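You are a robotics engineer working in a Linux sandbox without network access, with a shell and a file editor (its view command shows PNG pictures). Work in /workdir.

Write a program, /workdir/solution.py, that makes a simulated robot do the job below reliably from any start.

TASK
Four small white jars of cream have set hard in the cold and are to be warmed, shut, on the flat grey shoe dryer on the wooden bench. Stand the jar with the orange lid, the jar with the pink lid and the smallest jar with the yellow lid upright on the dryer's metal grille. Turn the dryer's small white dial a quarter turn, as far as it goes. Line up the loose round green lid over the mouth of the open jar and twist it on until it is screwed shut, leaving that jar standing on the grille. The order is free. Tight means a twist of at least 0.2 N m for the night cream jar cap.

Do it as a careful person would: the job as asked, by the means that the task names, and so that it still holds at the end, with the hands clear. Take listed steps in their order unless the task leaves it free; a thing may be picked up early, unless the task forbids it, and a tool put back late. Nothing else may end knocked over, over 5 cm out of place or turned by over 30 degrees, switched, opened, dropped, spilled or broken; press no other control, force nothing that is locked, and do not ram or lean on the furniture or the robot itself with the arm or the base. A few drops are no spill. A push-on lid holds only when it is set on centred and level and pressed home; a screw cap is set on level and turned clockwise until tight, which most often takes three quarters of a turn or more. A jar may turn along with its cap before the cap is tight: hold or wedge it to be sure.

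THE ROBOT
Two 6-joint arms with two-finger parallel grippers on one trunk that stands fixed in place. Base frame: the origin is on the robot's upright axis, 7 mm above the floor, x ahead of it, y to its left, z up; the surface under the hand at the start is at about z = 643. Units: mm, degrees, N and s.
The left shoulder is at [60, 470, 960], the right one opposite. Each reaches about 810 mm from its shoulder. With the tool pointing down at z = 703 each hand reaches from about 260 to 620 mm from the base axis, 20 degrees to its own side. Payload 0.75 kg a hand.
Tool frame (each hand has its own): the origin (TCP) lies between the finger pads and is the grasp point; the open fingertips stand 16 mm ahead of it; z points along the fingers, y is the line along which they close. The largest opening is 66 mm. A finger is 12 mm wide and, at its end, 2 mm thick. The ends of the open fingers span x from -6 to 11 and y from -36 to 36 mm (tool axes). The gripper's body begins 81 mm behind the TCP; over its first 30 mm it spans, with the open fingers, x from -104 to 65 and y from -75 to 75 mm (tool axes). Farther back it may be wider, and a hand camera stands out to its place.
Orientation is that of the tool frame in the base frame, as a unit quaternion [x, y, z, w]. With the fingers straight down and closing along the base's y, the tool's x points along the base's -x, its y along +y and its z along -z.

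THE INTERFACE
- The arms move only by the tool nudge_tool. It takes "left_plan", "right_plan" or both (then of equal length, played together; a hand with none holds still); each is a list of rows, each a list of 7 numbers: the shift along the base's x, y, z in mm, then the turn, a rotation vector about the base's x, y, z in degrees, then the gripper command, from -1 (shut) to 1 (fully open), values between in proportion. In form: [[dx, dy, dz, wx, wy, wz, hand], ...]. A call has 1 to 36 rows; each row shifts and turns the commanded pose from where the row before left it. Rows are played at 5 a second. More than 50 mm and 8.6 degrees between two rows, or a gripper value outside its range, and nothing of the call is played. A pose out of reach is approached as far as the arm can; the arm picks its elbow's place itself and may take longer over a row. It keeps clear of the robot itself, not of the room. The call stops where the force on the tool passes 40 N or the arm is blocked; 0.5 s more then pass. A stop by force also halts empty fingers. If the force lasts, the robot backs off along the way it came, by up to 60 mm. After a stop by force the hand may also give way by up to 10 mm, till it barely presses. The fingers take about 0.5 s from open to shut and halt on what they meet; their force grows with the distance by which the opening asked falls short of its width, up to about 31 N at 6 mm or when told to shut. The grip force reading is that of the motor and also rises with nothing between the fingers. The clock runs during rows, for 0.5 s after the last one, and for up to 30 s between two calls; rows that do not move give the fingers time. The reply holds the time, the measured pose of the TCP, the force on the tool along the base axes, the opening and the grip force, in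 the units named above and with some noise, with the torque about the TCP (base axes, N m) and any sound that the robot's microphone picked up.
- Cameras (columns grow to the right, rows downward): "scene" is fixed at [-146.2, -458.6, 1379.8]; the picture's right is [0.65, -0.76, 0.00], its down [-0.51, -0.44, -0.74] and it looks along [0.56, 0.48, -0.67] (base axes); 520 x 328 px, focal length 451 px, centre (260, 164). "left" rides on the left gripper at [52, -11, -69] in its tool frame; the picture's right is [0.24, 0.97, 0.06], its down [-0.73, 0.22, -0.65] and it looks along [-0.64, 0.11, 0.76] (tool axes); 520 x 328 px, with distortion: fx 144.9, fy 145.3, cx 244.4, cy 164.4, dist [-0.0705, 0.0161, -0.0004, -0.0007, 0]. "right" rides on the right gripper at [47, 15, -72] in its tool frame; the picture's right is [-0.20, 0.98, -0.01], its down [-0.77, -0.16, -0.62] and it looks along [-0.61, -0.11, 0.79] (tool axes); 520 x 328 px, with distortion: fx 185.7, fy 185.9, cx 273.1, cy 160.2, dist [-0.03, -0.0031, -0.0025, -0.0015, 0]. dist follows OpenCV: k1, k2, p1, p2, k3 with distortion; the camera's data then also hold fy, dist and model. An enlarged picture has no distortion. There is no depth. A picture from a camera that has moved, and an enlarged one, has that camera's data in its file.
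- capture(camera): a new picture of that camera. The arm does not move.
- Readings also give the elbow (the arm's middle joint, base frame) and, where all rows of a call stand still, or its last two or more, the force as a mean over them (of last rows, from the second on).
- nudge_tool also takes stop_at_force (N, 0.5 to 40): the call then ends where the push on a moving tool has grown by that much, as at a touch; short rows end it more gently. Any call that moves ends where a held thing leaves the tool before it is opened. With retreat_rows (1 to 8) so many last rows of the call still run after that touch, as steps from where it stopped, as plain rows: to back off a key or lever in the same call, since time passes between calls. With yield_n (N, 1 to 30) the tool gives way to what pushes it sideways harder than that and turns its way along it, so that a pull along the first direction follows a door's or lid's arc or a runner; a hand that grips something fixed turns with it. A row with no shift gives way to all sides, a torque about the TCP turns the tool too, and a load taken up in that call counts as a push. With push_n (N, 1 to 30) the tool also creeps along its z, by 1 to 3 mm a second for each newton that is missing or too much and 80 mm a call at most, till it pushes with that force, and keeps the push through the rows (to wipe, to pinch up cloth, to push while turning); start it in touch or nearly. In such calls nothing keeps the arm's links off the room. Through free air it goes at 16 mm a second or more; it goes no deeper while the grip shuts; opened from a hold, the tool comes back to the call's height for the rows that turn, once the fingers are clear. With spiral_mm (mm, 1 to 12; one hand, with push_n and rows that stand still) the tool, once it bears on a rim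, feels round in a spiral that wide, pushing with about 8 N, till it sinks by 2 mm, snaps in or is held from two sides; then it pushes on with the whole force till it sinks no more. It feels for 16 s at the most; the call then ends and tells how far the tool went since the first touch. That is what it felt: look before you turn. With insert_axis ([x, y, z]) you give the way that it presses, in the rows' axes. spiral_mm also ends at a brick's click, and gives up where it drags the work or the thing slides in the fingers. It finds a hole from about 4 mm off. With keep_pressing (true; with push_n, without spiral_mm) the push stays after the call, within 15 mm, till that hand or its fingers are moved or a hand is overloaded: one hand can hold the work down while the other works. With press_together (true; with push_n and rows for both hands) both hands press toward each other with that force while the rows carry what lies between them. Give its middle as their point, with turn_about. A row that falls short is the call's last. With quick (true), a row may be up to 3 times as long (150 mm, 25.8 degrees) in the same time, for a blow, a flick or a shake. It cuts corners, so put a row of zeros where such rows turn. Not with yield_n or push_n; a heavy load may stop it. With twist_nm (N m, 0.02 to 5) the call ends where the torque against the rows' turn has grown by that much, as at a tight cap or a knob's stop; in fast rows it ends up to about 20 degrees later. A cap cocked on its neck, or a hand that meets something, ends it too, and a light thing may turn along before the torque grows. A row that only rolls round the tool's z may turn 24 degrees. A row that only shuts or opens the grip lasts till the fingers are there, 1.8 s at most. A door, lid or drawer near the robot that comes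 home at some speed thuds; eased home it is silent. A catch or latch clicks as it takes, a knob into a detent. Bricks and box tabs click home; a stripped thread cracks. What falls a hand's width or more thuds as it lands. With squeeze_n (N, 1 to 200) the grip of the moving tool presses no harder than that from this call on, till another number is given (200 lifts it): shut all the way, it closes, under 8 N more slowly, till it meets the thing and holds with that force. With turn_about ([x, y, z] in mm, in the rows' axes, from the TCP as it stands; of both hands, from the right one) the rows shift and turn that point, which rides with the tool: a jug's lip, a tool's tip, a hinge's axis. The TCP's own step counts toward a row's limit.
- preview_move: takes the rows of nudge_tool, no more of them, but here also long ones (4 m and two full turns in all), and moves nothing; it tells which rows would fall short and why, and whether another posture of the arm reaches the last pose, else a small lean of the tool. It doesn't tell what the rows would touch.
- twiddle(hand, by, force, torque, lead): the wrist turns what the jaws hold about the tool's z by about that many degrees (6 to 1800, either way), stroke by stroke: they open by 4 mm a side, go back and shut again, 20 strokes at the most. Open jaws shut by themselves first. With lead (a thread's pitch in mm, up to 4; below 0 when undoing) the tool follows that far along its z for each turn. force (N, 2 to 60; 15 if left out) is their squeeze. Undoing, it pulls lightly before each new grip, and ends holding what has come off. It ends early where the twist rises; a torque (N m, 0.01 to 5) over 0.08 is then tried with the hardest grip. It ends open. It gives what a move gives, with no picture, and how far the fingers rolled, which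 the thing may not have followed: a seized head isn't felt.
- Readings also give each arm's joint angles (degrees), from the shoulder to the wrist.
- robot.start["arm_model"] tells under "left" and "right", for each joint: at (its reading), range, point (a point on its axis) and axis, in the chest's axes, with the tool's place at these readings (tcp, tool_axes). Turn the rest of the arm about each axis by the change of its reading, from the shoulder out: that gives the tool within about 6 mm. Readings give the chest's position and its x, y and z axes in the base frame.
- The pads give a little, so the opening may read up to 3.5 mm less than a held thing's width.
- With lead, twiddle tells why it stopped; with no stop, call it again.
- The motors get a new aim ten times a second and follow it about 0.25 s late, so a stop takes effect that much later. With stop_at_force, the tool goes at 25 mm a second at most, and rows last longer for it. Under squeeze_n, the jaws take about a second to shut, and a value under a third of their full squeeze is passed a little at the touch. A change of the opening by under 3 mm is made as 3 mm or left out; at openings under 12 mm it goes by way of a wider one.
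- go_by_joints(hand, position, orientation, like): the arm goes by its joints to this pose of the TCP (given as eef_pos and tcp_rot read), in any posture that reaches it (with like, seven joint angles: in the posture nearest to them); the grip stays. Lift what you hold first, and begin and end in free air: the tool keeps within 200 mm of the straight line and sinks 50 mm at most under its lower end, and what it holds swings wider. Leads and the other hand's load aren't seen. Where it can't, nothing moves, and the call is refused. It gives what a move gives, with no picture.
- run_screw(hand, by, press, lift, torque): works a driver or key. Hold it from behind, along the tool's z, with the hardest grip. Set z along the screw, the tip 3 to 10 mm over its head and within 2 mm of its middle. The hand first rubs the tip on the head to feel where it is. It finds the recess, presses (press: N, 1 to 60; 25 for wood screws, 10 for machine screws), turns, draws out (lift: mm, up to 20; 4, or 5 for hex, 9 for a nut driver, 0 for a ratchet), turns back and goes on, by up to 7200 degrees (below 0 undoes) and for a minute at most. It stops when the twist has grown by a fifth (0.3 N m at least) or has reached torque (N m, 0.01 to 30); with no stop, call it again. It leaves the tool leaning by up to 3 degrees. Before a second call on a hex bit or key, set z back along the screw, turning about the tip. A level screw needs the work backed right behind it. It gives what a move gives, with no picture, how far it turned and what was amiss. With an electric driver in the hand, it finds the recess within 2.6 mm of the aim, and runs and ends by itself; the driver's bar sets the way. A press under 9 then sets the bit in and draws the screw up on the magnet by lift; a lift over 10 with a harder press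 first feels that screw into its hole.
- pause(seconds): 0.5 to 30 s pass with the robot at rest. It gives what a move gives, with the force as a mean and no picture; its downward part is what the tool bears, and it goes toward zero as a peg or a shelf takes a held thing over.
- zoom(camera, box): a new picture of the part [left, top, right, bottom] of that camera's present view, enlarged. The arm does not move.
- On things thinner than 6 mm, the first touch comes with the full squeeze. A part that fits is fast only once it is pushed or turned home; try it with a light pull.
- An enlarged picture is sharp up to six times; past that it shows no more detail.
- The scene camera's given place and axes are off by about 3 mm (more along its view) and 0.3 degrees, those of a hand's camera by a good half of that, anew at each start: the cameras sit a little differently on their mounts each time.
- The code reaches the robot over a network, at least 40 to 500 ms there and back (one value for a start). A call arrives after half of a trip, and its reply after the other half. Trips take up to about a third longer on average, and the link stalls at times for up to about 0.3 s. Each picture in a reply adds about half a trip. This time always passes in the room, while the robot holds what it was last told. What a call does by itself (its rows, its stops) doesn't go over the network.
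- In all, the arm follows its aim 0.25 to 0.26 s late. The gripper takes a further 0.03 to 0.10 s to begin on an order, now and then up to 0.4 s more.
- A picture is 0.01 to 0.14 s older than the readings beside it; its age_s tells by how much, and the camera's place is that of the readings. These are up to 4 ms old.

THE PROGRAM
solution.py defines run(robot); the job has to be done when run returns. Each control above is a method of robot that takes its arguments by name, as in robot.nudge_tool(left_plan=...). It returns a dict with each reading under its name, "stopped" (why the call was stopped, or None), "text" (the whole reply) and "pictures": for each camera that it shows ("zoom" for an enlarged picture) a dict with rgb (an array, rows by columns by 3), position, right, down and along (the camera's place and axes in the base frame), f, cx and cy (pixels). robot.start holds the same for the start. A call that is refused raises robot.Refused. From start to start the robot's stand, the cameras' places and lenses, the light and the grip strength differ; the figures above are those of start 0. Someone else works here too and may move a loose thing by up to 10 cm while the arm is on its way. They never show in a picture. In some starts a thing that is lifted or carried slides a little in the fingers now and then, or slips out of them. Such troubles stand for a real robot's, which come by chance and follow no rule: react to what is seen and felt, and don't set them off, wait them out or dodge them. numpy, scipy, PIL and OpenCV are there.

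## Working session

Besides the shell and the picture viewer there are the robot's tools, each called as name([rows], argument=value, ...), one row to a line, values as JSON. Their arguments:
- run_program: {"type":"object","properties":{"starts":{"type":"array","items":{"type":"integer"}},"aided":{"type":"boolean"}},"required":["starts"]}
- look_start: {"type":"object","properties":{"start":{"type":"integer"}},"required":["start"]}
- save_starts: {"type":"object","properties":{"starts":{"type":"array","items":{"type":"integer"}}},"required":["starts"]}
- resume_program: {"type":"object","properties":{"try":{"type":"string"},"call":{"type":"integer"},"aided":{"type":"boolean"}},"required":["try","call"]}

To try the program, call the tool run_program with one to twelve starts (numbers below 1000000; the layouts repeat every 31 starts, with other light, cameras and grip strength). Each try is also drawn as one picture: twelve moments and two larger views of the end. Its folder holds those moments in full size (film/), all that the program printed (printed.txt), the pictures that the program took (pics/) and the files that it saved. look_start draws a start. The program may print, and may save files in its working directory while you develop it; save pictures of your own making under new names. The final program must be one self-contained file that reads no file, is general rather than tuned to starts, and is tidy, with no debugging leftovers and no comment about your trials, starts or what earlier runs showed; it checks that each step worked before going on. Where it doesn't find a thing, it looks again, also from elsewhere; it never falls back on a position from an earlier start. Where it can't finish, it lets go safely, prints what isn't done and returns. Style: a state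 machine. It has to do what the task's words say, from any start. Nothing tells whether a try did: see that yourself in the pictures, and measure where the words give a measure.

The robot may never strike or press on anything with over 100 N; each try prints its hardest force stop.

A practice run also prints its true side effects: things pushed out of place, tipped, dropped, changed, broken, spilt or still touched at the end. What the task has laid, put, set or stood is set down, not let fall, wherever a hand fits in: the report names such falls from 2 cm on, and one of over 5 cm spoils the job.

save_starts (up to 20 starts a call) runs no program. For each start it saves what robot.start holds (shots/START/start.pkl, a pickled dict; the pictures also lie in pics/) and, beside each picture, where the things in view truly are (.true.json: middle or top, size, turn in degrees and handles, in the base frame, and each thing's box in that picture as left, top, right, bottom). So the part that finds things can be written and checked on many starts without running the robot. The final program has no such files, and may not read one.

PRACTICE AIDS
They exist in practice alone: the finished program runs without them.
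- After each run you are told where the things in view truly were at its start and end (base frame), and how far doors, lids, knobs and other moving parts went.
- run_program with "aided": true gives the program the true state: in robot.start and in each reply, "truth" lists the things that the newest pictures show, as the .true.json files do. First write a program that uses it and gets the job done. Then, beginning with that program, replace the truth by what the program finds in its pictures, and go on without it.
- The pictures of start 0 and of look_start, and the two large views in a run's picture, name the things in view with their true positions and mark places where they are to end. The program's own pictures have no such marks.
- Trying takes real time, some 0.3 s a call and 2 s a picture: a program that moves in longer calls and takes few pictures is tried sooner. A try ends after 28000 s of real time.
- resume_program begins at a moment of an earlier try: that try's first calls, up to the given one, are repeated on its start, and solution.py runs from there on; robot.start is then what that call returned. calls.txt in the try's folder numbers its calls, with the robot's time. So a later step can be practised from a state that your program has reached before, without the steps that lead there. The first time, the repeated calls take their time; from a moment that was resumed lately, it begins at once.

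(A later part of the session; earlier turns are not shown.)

```bash
cd /workdir && cat src/c_job.py
```

```text
# --------------------------------------------------------------------------- whereabouts

Sighting = namedtuple("Sighting", "thing top score")
LEAST_SCORE = 0.25
MEASURED = 10.0


def apart(a, b):
    return np.linalg.norm((a - b)[..., :2], axis=-1)


def overlap(a, b):
    """Whether two things are the same, or one is a part of the other."""
    return any({a.name, b.name} <= {SHUT_JAR.name, part.name} for part in (LID, OPEN_JAR)) or a.name == b.name


def best_set(sightings):
    """The sightings that score most together, no two of them of one thing or at one place."""
    if not sightings:
        return []
    first, *rest = sightings
    others = [s for s in rest if not overlap(s.thing, first.thing) and apart(s.top, first.top) > 35.0]
    choices = [first, *best_set(others)], best_set(rest)
    return max(choices, key=lambda choice: sum(s.score - LEAST_SCORE for s in choice))


class Places(dict):
    """For each thing that stands about, where its top most likely is."""

    def __init__(self):
        super().__init__()
        self.sightings, self.mistakes, self.last = [], [], {}

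    def revise(self, outdated, new=()):
        self.sightings = [s for s in self.sightings if not outdated(s)] + list(new)
        self.clear()
        self.update({s.thing: s.top for s in best_set(self.sightings)})

    def accounts_for(self, thing):
        return any(overlap(thing, other) for other in self)

    def is_sure(self, thing):
        return any(overlap(thing, s.thing) and s.score == MEASURED for s in self.sightings)

    def remember(self, thing, top):
        """Note where a thing last was."""
        self.start_afresh(thing)
        self.last[thing] = top

    def remember_clear(self):
        """Note where the things are whose best sighting has no close rival."""
        for best in best_set(self.sightings):
            rivals = [s.score for s in self.sightings if s.thing is best.thing and s is not best]
            if best.score > max(rivals, default=LEAST_SCORE) + 0.2:
                self.last[best.thing] = best.top

    def surprise(self, thing, tops):
        """How unlikely each place is: far from where the thing last was, or searched in vain before."""
        changes = [np.interp(apart(tops, top), [110.0, 200.0], [0.0, 0.3]) + 0.35 * (other.name != thing.name)
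                   for other, top in self.last.items() if overlap(other, thing)]
        searched = [apart(tops, s.top) < 25.0 for s in self.mistakes if s.thing is thing]
        return np.min(changes or [0.0], 0) + 0.25 * np.sum(searched, 0)

    def sight(self, thing, tops, scores):
        """Take in a view's scores for the places of a thing, and keep its three best sightings."""
        scores = scores - self.surprise(thing, tops)
        found = [Sighting(thing, tops[i], scores[i]) for i in np.flatnonzero(scores > LEAST_SCORE)]
        kept = []
        for s in sorted(found + [s for s in self.sightings if s.thing is thing], key=lambda s: -s.score):
            if len(kept) < 3 and all(apart(s.top, better.top) > 35.0 for better in kept):
                kept.append(s)
        self.revise(lambda s: s.thing is thing, kept)

    def fix(self, thing, top):
        """Take in a place that was measured from close by."""
        self.remember(thing, top)
        self.assume(thing, top)

    def assume(self, thing, top):
        """Go by this place until it is looked at from close by."""
        self.revise(lambda s: overlap(s.thing, thing) or apart(s.top, top) <= 35.0, [Sighting(thing, top, MEASURED)])

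    def take(self, thing):
        """Strike out the thing's sightings, and return its place."""
        top = self[thing]
        self.revise(lambda s: overlap(s.thing, thing))
        return top

    def question(self, thing):
        """Let a measured place count as a faint sighting only."""
        faint = [s._replace(score=2 * LEAST_SCORE) for s in self.sightings if s.thing is thing]
        self.revise(lambda s: s.thing is thing, faint)

    def doubt(self, thing):
        """Strike out a place at which the thing was not found."""
        self.mistakes.append(Sighting(thing, self.take(thing), 0.0))

    def start_afresh(self, thing):
        """Forget all that speaks against any place of the thing."""
        self.mistakes = [s for s in self.mistakes if not overlap(s.thing, thing)]
        self.last = {other: place for other, place in self.last.items() if not overlap(other, thing)}


# ----------------------------------------------------------------------------------- job

Load = namedtuple("Load", "thing top axis origin")
Hold = namedtuple("Hold", "arm tilt anchor cost")
HAND = hand_points()
STRAIGHT = [(0, 0)]
LEANS = list(itertools.product((0, 8, 16, 20, 24, 28, 32, 36, 42, -10, -20, -30), (0, -10, 10, -20, 20)))
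SIDE_LEAN_COSTS = {45: 0, 55: 10, 36: 25, **{lean: 70 + abs(lean) for lean in range(-30, 21, 10)}}
LID_AXES = [UP, *(rot(slant * way) @ UP for slant in (9, 18, 27) for way in circle(UP, slant * 2 // 3))]
MOST_TRIES = 6
SCREW_STRETCH = 555.0  # from the shoulder to the wrist
LID_GRIP = 10.5  # how far the fingertips reach down the green lid's side
LID_INSIDE = 26.0
LEVELLING = (22, -5, -6.5), (15, -6, -7), (8, -7, -7.5), (3, -7, -8), (0, -6, -8)  # the hooked lid's slant, out, up
ON_THREAD = 61.2  # height of the green lid's top where its thread begins
TIGHT = 0.2
EDGE_MARGIN = 6.0
ROLL_TIP = FINGERTIP * UP  # between the fingertips, on the axis that the hand rolls round

SHUT_STEP = "screw the green lid on tight"
DIAL_STEP = "turn the dial as far as it goes"
JAR_STEPS = {f"stand {jar.name} on the grille": jar for jar in LYING}
STEPS = [SHUT_STEP, *JAR_STEPS, DIAL_STEP]


class State(Enum):
    SURVEY = auto()
    CHOOSE = auto()
    FREE_LID = auto()
    BRING_NEAR = auto()
    TAKE_LID = auto()
    TURN_LID_OVER = auto()
    SET_LID = auto()
    SCREW = auto()
    TIGHTEN = auto()
    LOOSEN = auto()
    CHECK_JAR = auto()
    TAKE_JAR = auto()
    TAKE_LYING_JAR = auto()
    LAY_JAR = auto()
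    STAND_JAR = auto()
    TURN_DIAL = auto()
    INSPECT = auto()
    RECOVER = auto()
    FINISH = auto()
    END = auto()


def stance(point, anchor, yaw, tilt=DOWN):
    """The pose of the hand that has its anchor (in the tool's frame) at the point."""
    R = rot([0, 0, yaw]) @ tilt
    return Pose(point - R @ anchor, R)


def side_grasp(middle, axis, lean, way, bank=0.0):
    """The pose that grips the lid of a lying jar, the hand leaning toward the lid's face. Way is 1 or -1."""
    tilt = rot([bank, 0, 0]) @ rot([0, lean, 0]) @ DOWN * [way, way, 1]
    return stance(middle, FINGERTIP - 11.0 * UP, heading(axis), tilt)


def drawn_back(arm, azimuth):
    """The pose of a hand that waits high up and near its shoulder."""
    return stance(arm.chain.shoulder + rot([0, 0, azimuth]) @ [230.0, 0.0, 30.0], np.zeros(3), azimuth)


def backed_off(pose, distance):
    return pose.moved(-distance * pose.R[:, 2])


def yaw_of(pose):
    return heading(pose.R[:, 1]) - 90.0


class Job:
    """The state machine. Each state is a method that returns the next state."""

    def __init__(self, robot):
        self.robot = robot
        readings = dict(robot.start)
        self.arms = [Arm(robot, name, readings) for name in ("left", "right")]
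        self.scene_lens = View(readings["pictures"]["scene"])
        self.dryer = self.scene_error = self.scene_cast = None
        self.arm = None
        self.load = None
        self.places = Places()
        self.home = None
        self.twists = []
        self.step = None
        self.done, self.inspected, self.upset = set(), set(), set()
        self.tries = Counter()

    def run(self):
        state = State.SURVEY
        while state is not State.END:
            try:
                state = getattr(self, state.name.lower())()
            except (Setback, ValueError, LookupError, self.robot.Refused) as trouble:
                print(f"{state.name}: {trouble}")
                self.tries[state] += 1
                state = self.after_setback(state)

    def after_setback(self, state):
        if state is State.FINISH:
            return State.END
        if state is State.SURVEY or state in (State.RECOVER, State.LAY_JAR) and self.load is not None:
            return state if self.tries[state] < MOST_TRIES else State.FINISH
        return State.CHOOSE if state is State.RECOVER else State.RECOVER

    # ------------------------------------------------------------------------ planning

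    def cans(self, skip=None):
        """The things that may stand about, as (top, radius)."""
        doubted = [(s.thing, s.top) for s in self.places.mistakes if not self.places.is_sure(s.thing)]
        things = [(DIAL, self.dryer.apply(DIAL_TOP)), *self.places.items(), *doubted]
        return [(top + UP * min(thing.radius, thing.length), max(thing.radius, thing.length))
                for thing, top in things if not (skip and thing.name == skip.name)]

    def shape(self):
        """Points on the working hand and on what it holds."""
        if self.load is None:
            return HAND
        thing, top, axis, _ = self.load
        return np.vstack([HAND, can_points(top, axis, thing.radius, thing.height)])

    def best_option(self, options, skip=None, lead=45.0):
        """Of the options (cost, arm, poses), the arm and first pose of the best one that is clear of the room.

        Lead is the way over which each pose is approached.
        """
        least, best = math.inf, None
        options = [(cost + max(map(arm.strain, poses)), arm, poses) for cost, arm, poses in options]
        for cost, arm, poses in sorted(options, key=lambda option: option[0]):
            if cost >= least:
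                break
            ends = [backed_off(pose, way) for pose in poses for way in (0.0, lead)]
            gap = clearances(ends, HAND, self.dryer, self.cans(skip)).min()
            cost += np.interp(gap, [0.0, 7.0, 18.0], [90.0, 28.0, 0.0], left=math.inf)
            if cost < least:
                cost += max(arm.cramp(end) for end in ends)
            if cost < least:
                least, best = cost, (arm, poses[0])
        if best is None:
            raise Setback("there is no clear way to bring a hand there")
        return best

    def plan(self, holds, spots, roll=0.0, **options):
        """The arm and pose that best bring a hold's anchor to a spot.

        Spots are (point, cost). Roll is the wanted yaw against the arm's heading.
        """
        choices = []
        for hold, (point, cost), turn in itertools.product(holds, spots, np.arange(-150.0, 151.0, 10.0)):
            pose = stance(point, hold.anchor, hold.arm.azimuth(point) + turn, hold.tilt)
            choices.append((hold.cost + cost + 0.05 * abs(turn - roll), hold.arm, [pose]))
        return self.best_option(choices, **options)

    def plan_over(self, arms, spots, anchors, leans=LEANS, goals=(), **options):
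        """Like plan, for an empty hand that leans as little as lets it reach one of the goals afterwards.

        The earlier anchors are preferred.
        """
        holds = []
        for arm, (lean, bank), (rank, anchor) in itertools.product(arms, leans, enumerate(anchors)):
            tilt = rot([bank, 0, 0]) @ rot([0, -lean, 0]) @ DOWN
            cost = 0.5 * abs(lean) + 2.5 * abs(bank) + 4.0 * (arm is not self.arm) + 25.0 * rank
            onward = min((0.5 * cost + arm.strain(stance(goal + UP * 100.0, anchor, arm.azimuth(goal), tilt))
                          for goal, cost in goals), default=0.0)
            holds.append(Hold(arm, tilt, anchor, cost + onward))
        return self.plan(holds, spots, **options)

    def free_spots(self, thing, near, pull):
        """Places on the grille with room for a thing; pull is the cost of each mm away from near."""
        cans = self.cans(thing)
        if self.home is not None and not overlap(thing, SHUT_JAR):
            cans.append((self.home, SHUT_JAR.radius))
        spots = self.dryer.apply(lattice(np.arange(-100.0, 101.0, 20.0), SLAT_V[1:-2] + 10.0, [0.0]))
        room = np.min([apart(spots, top) - radius for top, radius in cans], 0)
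        outlying = (apart(spots, self.dryer.p) - 70.0).clip(0)
        costs = pull * apart(spots, near) + 0.1 * outlying + 0.5 * (70.0 - room).clip(0)
        return list(zip(spots[room > 45.0], costs[room > 45.0]))

    def final_spots(self, jar, origin):
        """Where a jar may end up: the one with the green lid belongs where it was found."""
        return self.free_spots(jar, self.home, 2.0) if jar is SHUT_JAR else self.free_spots(jar, origin, 0.05)

    def overreach(self, arm, point):
        """By how much a place on the grille is too far off for an arm to screw the lid on there."""
        return arm.stretch(stance(np.r_[point[:2], self.dryer.p[2] + 70.0], np.zeros(3), 0.0)) - SCREW_STRETCH

    def handy_spots(self, thing, near, arm):
        """Free places on the grille, those first over which an arm's hand can stand upright."""
        return [(point, cost + 2.0 * max(self.overreach(arm, point) + 20.0, 0.0))
                for point, cost in self.free_spots(thing, near, 0.3)]

    def nearer_arm(self, point):
        return min(self.arms, key=lambda arm: apart(arm.chain.shoulder, point))

    def can_stand(self):
        """Whether the hand leans little enough when its load is upright."""
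        return self.load.axis[2] < -0.5

    def upright(self):
        """The hand's tilt at which its load is upright, and the load's foot in the tool's frame."""
        thing, top, axis, _ = self.load
        return rot(swing(DOWN @ axis, UP)) @ DOWN, top - axis * thing.height

    # -------------------------------------------------------------------------- moving

    def travel(self, goal):
        """Bring the working hand to a pose, over everything in its way but no higher than needed."""
        arm, start, shape = self.arm, self.arm.pose(), self.shape()
        ways = []
        for height in np.arange(min(start.p[2], goal.p[2]), 1050.0, 10.0):
            high = [pose.moved(UP * max(height - pose.p[2], 0.0)) for pose in (start, goal)]
            first, last = arm.chain.inverse(high[0], arm.joints()), arm.chain.posture(high[1])
            if first is not None and last is not None:
                ways.append((clearances(arm.arc(first, last)[1], shape, self.dryer, self.cans()).min(), high, last))
                if ways[-1][0] > 20.0:
                    break
        gap, high, last = max(ways, key=lambda way: way[0], default=(0.0, None, None))
        if gap < 5.0:
            raise Setback("there is no clear way across")
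        if high[0].p[2] > start.p[2]:
            arm.glide(high[0], step=15.0)
            arm.settle(high[0], 5.0)
        arm.sweep(last)
        arm.settle(high[1], 4.0)
        if high[1].p[2] > goal.p[2]:
            arm.glide(goal, step=15.0)
        arm.settle(goal, 2.0)

    def park(self, arm, nth=0):
        """Draw an arm back to where it hides least of the bench from the scene camera."""
        bench = self.dryer.apply(lattice([-200, -100, 0, 100, 200, 300], [-120, 0, 100], [0]))
< truncated lines 340-646 >
...e.TURN_DIAL}.get(self.step, State.CHECK_JAR)

    def free_lid(self):
        """If the lid lies askew on the jar, take it off by its two level sides and lay it on the grille."""
        self.search(LID)
        if SHUT_JAR not in self.places:
            return State.BRING_NEAR

        def look_from(arm, pose, reach, axes):
            self.approach(arm, pose, 40.0)
            fit = self.measure(SHUT_JAR, reach, axes)
            if not fit:
                raise Setback("the lid does not lie on the jar, as it seemed to")
            return fit

        aside = self.plan_over(self.arms, [(self.places[SHUT_JAR], 0.0)], [(-80.0, 0.0, 15.0)], skip=SHUT_JAR)
        top, axis = look_from(*aside, 30.0, LID_AXES)
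        if np.linalg.norm(swing(axis, UP)) < 6.0 and self.lid_height() < ON_THREAD + 2.5:
            return State.BRING_NEAR
        options, anchor = [], FINGERTIP - LID_GRIP * UP
        for arm, way, turn, lean in itertools.product(self.arms, (0.0, 180.0), *[range(-20, 21, 10)] * 2):
            grasp = stance(top, anchor, heading(axis) + way + turn, rot([0, lean, 0]) @ DOWN)
            options.append((abs(turn) + 2.0 * abs(lean) + 4.0 * (arm is not self.arm), arm, [grasp]))
        arm, grasp = self.best_option(options, SHUT_JAR)
        grasp = grasp.moved(look_from(arm, grasp, 8.0, [axis])[0] - top)
        arm.settle(backed_off(grasp, 20.0))
        self.close_on(LID, grasp)
        self.places.fix(LID, self.places[SHUT_JAR])
        self.lift(LID, axis)
        self.places.assume(OPEN_JAR, np.r_[top[:2] - 25.0 * axis[:2], self.dryer.p[2] + OPEN_JAR.height])
        self.stand(self.handy_spots(LID, top, self.nearer_arm(top)))
        return State.BRING_NEAR

    def bring_near(self):
        """Move the open jar and its lid, if need be, to where one hand can stand upright over both."""
        things = (SHUT_JAR,) if SHUT_JAR in self.places else (OPEN_JAR, LID)
        arm = self.nearer_arm(self.find(things[-1]))
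        self.use(arm)

        def awkward(thing):
            return self.overreach(arm, self.find(thing)) > 0.0 or not self.on_grille(thing, EDGE_MARGIN)

        for thing in things:
            if awkward(thing) and not self.places.is_sure(thing):
                self.hover(thing, self.arms)
            if awkward(thing):
                spots = self.handy_spots(thing, self.places[thing], arm)
                self.grip(thing, self.arms, goals=spots)
                if thing is OPEN_JAR:
                    self.note_home()
                self.lift(thing)
                self.stand(spots)
        self.use(arm)
        return State.TAKE_LID if LID in things else State.TIGHTEN

    def take_lid(self):
        arm = self.arm
        self.grip(LID, [arm], leans=STRAIGHT)
        view = arm.zoom(cube(self.places[LID], LID.radius))
        if view and is_upturned(view, arm.camera(), self.places[LID]):
            self.let_go()
            return State.TURN_LID_OVER
        self.lift(LID)
        return State.SET_LID

    def turn_lid_over(self):
        """Take the upturned lid aslant, stand it on its rim, and ease it over between loose fingers."""
        self.grip(LID, self.arms, leans=[(36, 0)])
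        self.lift(LID)
        arm, (_, top, axis, origin) = self.arm, self.load
        spots = [(point + UP * (LID.radius + 12.0), cost) for point, cost in self.free_spots(LID, origin, 0.05)]
        pose = self.plan([Hold(arm, rot([0, 40.0, 0]) @ DOWN, top + LID.radius * axis, 0.0)], spots)[1]
        self.travel(pose.moved(UP * 10.0))
        self.register()
        arm.lower(14.0, 40.0)
        arm.set_opening(0.0, squeeze_n=6)
        start, way = arm.pose(), unit(pose.R @ axis * [1, 1, 0])
        for angle in np.radians([20.0, 40.0, 60.0]):
            arm.glide(start.moved(LID.radius * (way * 1.3 * math.sin(angle) + UP * (math.cos(angle) - 1))), step=3.0)
        self.places.fix(LID, np.r_[arm.pose().apply(top)[:2], self.dryer.p[2] + LID.height])
        self.let_go()
        return State.CHOOSE

    def set_lid(self):
        """Hook the slanted lid behind the jar's neck, which centres the jar in it, and level it."""
        arm, mouth = self.arm, self.find(OPEN_JAR)
        yaw = arm.azimuth(mouth) + 90.0

        def hooked(way, slant, out, up):
            tilt, foot = self.upright()
            side = way * rot([0, 0, yaw])[:, 1]
            level = stance(mouth, foot, yaw, tilt)
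            return level.moved(out * side + up * UP, slant * np.cross(UP, side), mouth + LID_INSIDE * side)

        def lookout(turn):
            pose = hooked(1.0, 0.0, 0.0, 16.0).moved(-88.0 * rot([0, 0, yaw])[:, 0]).moved(turn=UP * turn, about=mouth)
            return 0.2 * apart(pose.p, self.dryer.p) + 0.15 * abs(turn), arm, [pose]

        way = min((1.0, -1.0), key=lambda way: sum(rate(hooked(way, 22.0, 8.0, 0.0)) - way
                                                   for rate in (arm.cramp, arm.strain)))
        self.approach(*self.best_option([lookout(turn) for turn in range(-90, 46, 15)], lead=0.0), 0.0)
        if not self.measure(OPEN_JAR, 30.0) or apart(self.places[OPEN_JAR], mouth) > 25.0:
            raise Setback("the open jar is not where it was")
        mouth = self.places[OPEN_JAR]
        self.note_home()
        self.check_load()
        arm.glide(hooked(way, 0.0, 2.0, 12.0))
        self.register()
        arm.settle(hooked(way, 0.0, 3.0, 6.0), 1.5)
        arm.glide(hooked(way, 12.0, 8.0, 1.0), step=4.0, turn_step=4.0)
        arm.settle(hooked(way, 22.0, 8.0, -6.0), 1.2)
        for waypoint in LEVELLING:
            arm.glide(hooked(way, *waypoint), step=2.0, turn_step=2.0)
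            if arm.read("force")[2] > 13.0:
                break
        for force in (6.0, 10.0):
            arm.bear(force)
        self.register()
        self.check_load()
        if OPEN_JAR.height < self.dryer.local(arm.pose().apply(self.load.top))[2] < ON_THREAD + 2.3:
            return State.SCREW
        self.tries[State.SET_LID] += 1
        if self.tries[State.SET_LID] % 4 == 3:
            raise Setback("the lid does not go over the neck")
        return State.SET_LID

    def turn_lid(self, turn):
        """Roll the gripped lid clockwise, bearing on it lightly so that the jar stays."""
        arm, start = self.arm, self.arm.pose()
        for _ in range(8):
            arm.bear(12.0 if start.p[2] - arm.pose().p[2] < 6.0 else 6.0, turn / 8)
        arm.bear(0.0)

    def screw(self):
        self.places.fix(SHUT_JAR, self.arm.pose().apply(self.load.top))
        self.load, self.twists = None, []
        self.turn_lid(240.0)
        self.let_go()
        return State.TIGHTEN

    def stroke(self, pose, turn):
        """Hold the jar down with the fingertips on its lid, and turn them step by step. Returns the twists."""
        arm, twists, force = self.arm, [], 28.0 if len(self.twists) < 20 else 32.0
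        arm.set_opening(45.0)
        try:
            arm.glide(pose, step=3.0)
            arm.bear(10.0)
            posture, start, at_rest = arm.joints(), arm.pose(), []
            for share in (0.65, 0.9, 0.95):
                arm.bear(share * force, hold=posture)
                at_rest.append(arm.twist())
            while len(twists) < 6 and apart(arm.pose().p, start.p) < 7.0:
                arm.bear(force, turn, posture)
                twists.append(arm.twist() - np.mean(at_rest[1:]))
            for force in (0.0, -5.0):
                arm.bear(force)
        except Setback as trouble:
            print(f"a stroke ends early: {trouble}")
        arm.settle(pose.moved(UP * 14.0), 4.0)
        self.let_go(20.0)
        return twists

    def tighten(self):
        """Twist the lid, a stroke at a time, until it takes enough to drag the held-down jar round."""
        pose = self.hover(SHUT_JAR, self.arms, tip=ROLL_TIP, leans=STRAIGHT, roll=40.0)
        self.note_home(SHUT_JAR)
        if self.lid_height() > ON_THREAD + 2.5:
            raise Setback("the lid lies askew on the jar")
        if len(self.twists) >= 10 and np.mean(self.twists[-8:]) >= TIGHT + 0.02:
            if self.lid_height() > SHUT_JAR.height + 2.2:
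                return State.LOOSEN
            print(f"the lid takes a twist of {np.mean(self.twists[-8:]):.2f} N m")
            self.done.add(self.step)
            return State.CHOOSE
        if not self.on_grille(SHUT_JAR, EDGE_MARGIN):
            raise Setback("the jar has wandered to the grille's edge")
        self.tries[State.TIGHTEN] += 1
        if self.tries[State.TIGHTEN] % 10 == 9:
            raise Setback("the lid is not surely tight")
        self.twists += self.stroke(pose, 12.0)[1:]
        return State.TIGHTEN

    def loosen(self):
        """Undo a lid that has bound before it was down, so that it can find its thread."""
        for _ in range(3):
            self.stroke(self.hover(SHUT_JAR, self.arms, tip=ROLL_TIP, leans=STRAIGHT, roll=-40.0), -12.0)
        self.twists = []
        return State.TIGHTEN

    def check_jar(self):
        """See whether the jar lies on its side, or has been set down in its place already."""
        jar = JAR_STEPS[self.step]
        self.search(jar)
        if LYING[jar] in self.places:
            return State.TAKE_LYING_JAR
        if jar not in self.upset and self.in_place(jar) and not self.places.is_sure(jar):
            self.hover(jar, self.arms)
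        if jar in self.upset or not self.in_place(jar):
            return State.TAKE_JAR
        self.done.add(self.step)
        return State.CHOOSE

    def take_jar(self):
        jar = JAR_STEPS[self.step]
        self.grip(jar, self.arms, goals=self.final_spots(jar, self.find(jar)))
        self.lift(jar)
        return State.STAND_JAR

    def take_lying_jar(self):
        """Take a jar on its side by its lid: aslant, so that it can be stood up, or else from above."""
        jar = JAR_STEPS[self.step]
        thing = LYING[jar]

        def look_from(arm, pose, axis=None):
            self.approach(arm, pose, 55.0)
            return self.measure_lying(thing, axis)

        over = self.plan_over(self.arms, [(self.places[thing], 0.0)], [(0.0, 0.0, 50.0)], skip=thing)
        planned, axis = look_from(*over)
        manners = itertools.product(self.arms, SIDE_LEAN_COSTS.items(), (1, -1), range(-30, 31, 10))
        arm, grasp = self.best_option([(cost + abs(bank), arm, [side_grasp(planned, axis, lean, way, bank)])
                                       for arm, (lean, cost), way, bank in manners], thing)
        middle = look_from(arm, grasp, axis)[0]
        grasp = grasp.moved(middle - planned)
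        if apart(middle, planned) > 10.0:
            raise Setback(f"{jar.name} does not lie still")
        arm.settle(backed_off(grasp, 25.0))
        self.close_on(jar, grasp)
        self.places.fix(jar, middle + axis * LID.height / 2)
        self.lift(jar, axis)
        return State.STAND_JAR if self.can_stand() else State.LAY_JAR

    def lay_jar(self):
        """Lay the held jar on the grille, turned so that it can be taken aslant."""
        arm, (jar, top, axis, _) = self.arm, self.load
        tilt, centre = rot(swing(DOWN @ axis, DOWN @ axis * [1, 1, 0])) @ DOWN, top - axis * jar.height / 2
        spots, options = self.free_spots(jar, self.dryer.p, 0.2), []
        for (point, cost), yaw, way in itertools.product(spots, range(0, 360, 15), (1, -1)):
            pose = stance(point + UP * jar.radius, centre, yaw, tilt)
            options.append((cost, arm, [pose, side_grasp(pose.apply(top), pose.R @ axis, 50.0, way)]))
        pose = self.best_option(options)[1]
        self.travel(pose.moved(UP * 25.0))
        self.register()
        arm.settle(pose.moved(UP * 8.0), 1.5)
        arm.lower(10.0, 30.0)
        self.places.fix(LYING[jar], pose.apply(top))
        self.let_go()
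        return State.CHOOSE

    def stand_jar(self):
        jar = self.load.thing
        self.stand(self.final_spots(jar, self.load.origin))
        if not self.in_place(jar):
            raise Setback(f"{jar.name} does not stand in its place on the grille")
        self.done.add(self.step)
        return State.CHOOSE

    def turn_dial(self):
        top = self.dryer.apply(DIAL_TOP)
        anchor = FINGERTIP - 11.0 * UP
        arm, pose = self.plan_over(self.arms, [(top, 0.0)], [anchor], leans=STRAIGHT, skip=DIAL, roll=60.0)
        self.approach(arm, pose, 45.0)
        top, angle = self.read_dial(top)
        pose = stance(top, anchor, yaw_of(pose))
        arm.settle(backed_off(pose, 18.0))
        arm.settle(pose, 1.2, tries=4)
        width = arm.set_opening(0.0, squeeze_n=14)
        if abs(width - 2 * DIAL.radius) > 6.0:
            raise Setback("the fingers have not got the dial")
        top = arm.pose().apply(anchor)
        turns = np.arange(3.0, 90.0 - angle + 19.0, 3.0)
        arm.follow(arm.line([stance(top, anchor, yaw_of(pose) - turn) for turn in turns]), twist_nm=0.6)
        self.let_go()
        self.travel(backed_off(pose, 45.0))
        angle = self.read_dial(top)[1]
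        print(f"the dial stands at {angle:.0f} degrees")
        if not 89.0 - self.tries[DIAL_STEP] < angle < 100.0:
            raise Setback("the dial has not gone all the way")
        self.done.add(self.step)
        return State.CHOOSE

    def inspect(self):
        """With the hands clear, take up again each jar that the scene camera doesn't show where it was put."""
        steps = self.done - self.inspected
        self.inspected |= steps
        if self.arm is not None:
            self.park(self.arm)
        scene = self.read_scene()
        for step in steps & JAR_STEPS.keys():
            jar = JAR_STEPS[step]
            if jar not in self.places or place_scores(*scene, jar, cube(self.places[jar], 4.0)).max() < 0.4:
                self.places.question(jar)
                self.done.remove(step)
                self.tries[step] = 0
        return State.CHOOSE

    def recover(self):
        """Empty the hand: what it holds goes back to where it was taken from, or onto the grille."""
        if self.load is not None:
            self.check_load()
            if not self.can_stand():
                return State.LAY_JAR
            thing, origin = self.load.thing, self.load.origin
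            back = [] if thing in self.upset else [(origin, 20.0 * self.tries[State.RECOVER] - 30.0)]
            self.stand(back + self.free_spots(thing, origin, 0.05))
        elif self.arm is not None:
            gap = clearances([self.arm.pose()], HAND, self.dryer, self.cans())[0]
            self.let_go(45.0 if gap < 15.0 else 0.0)
        return State.CHOOSE

    def finish(self):
        for step in STEPS:
            if step not in self.done:
                print(f"Not done: {step}")
        if self.load is not None:
            self.arm.lower(8.0, 200.0)
            self.let_go()
        if self.arm is not None:
            self.park(self.arm)
        return State.END


def run(robot):
    Job(robot).run()
```

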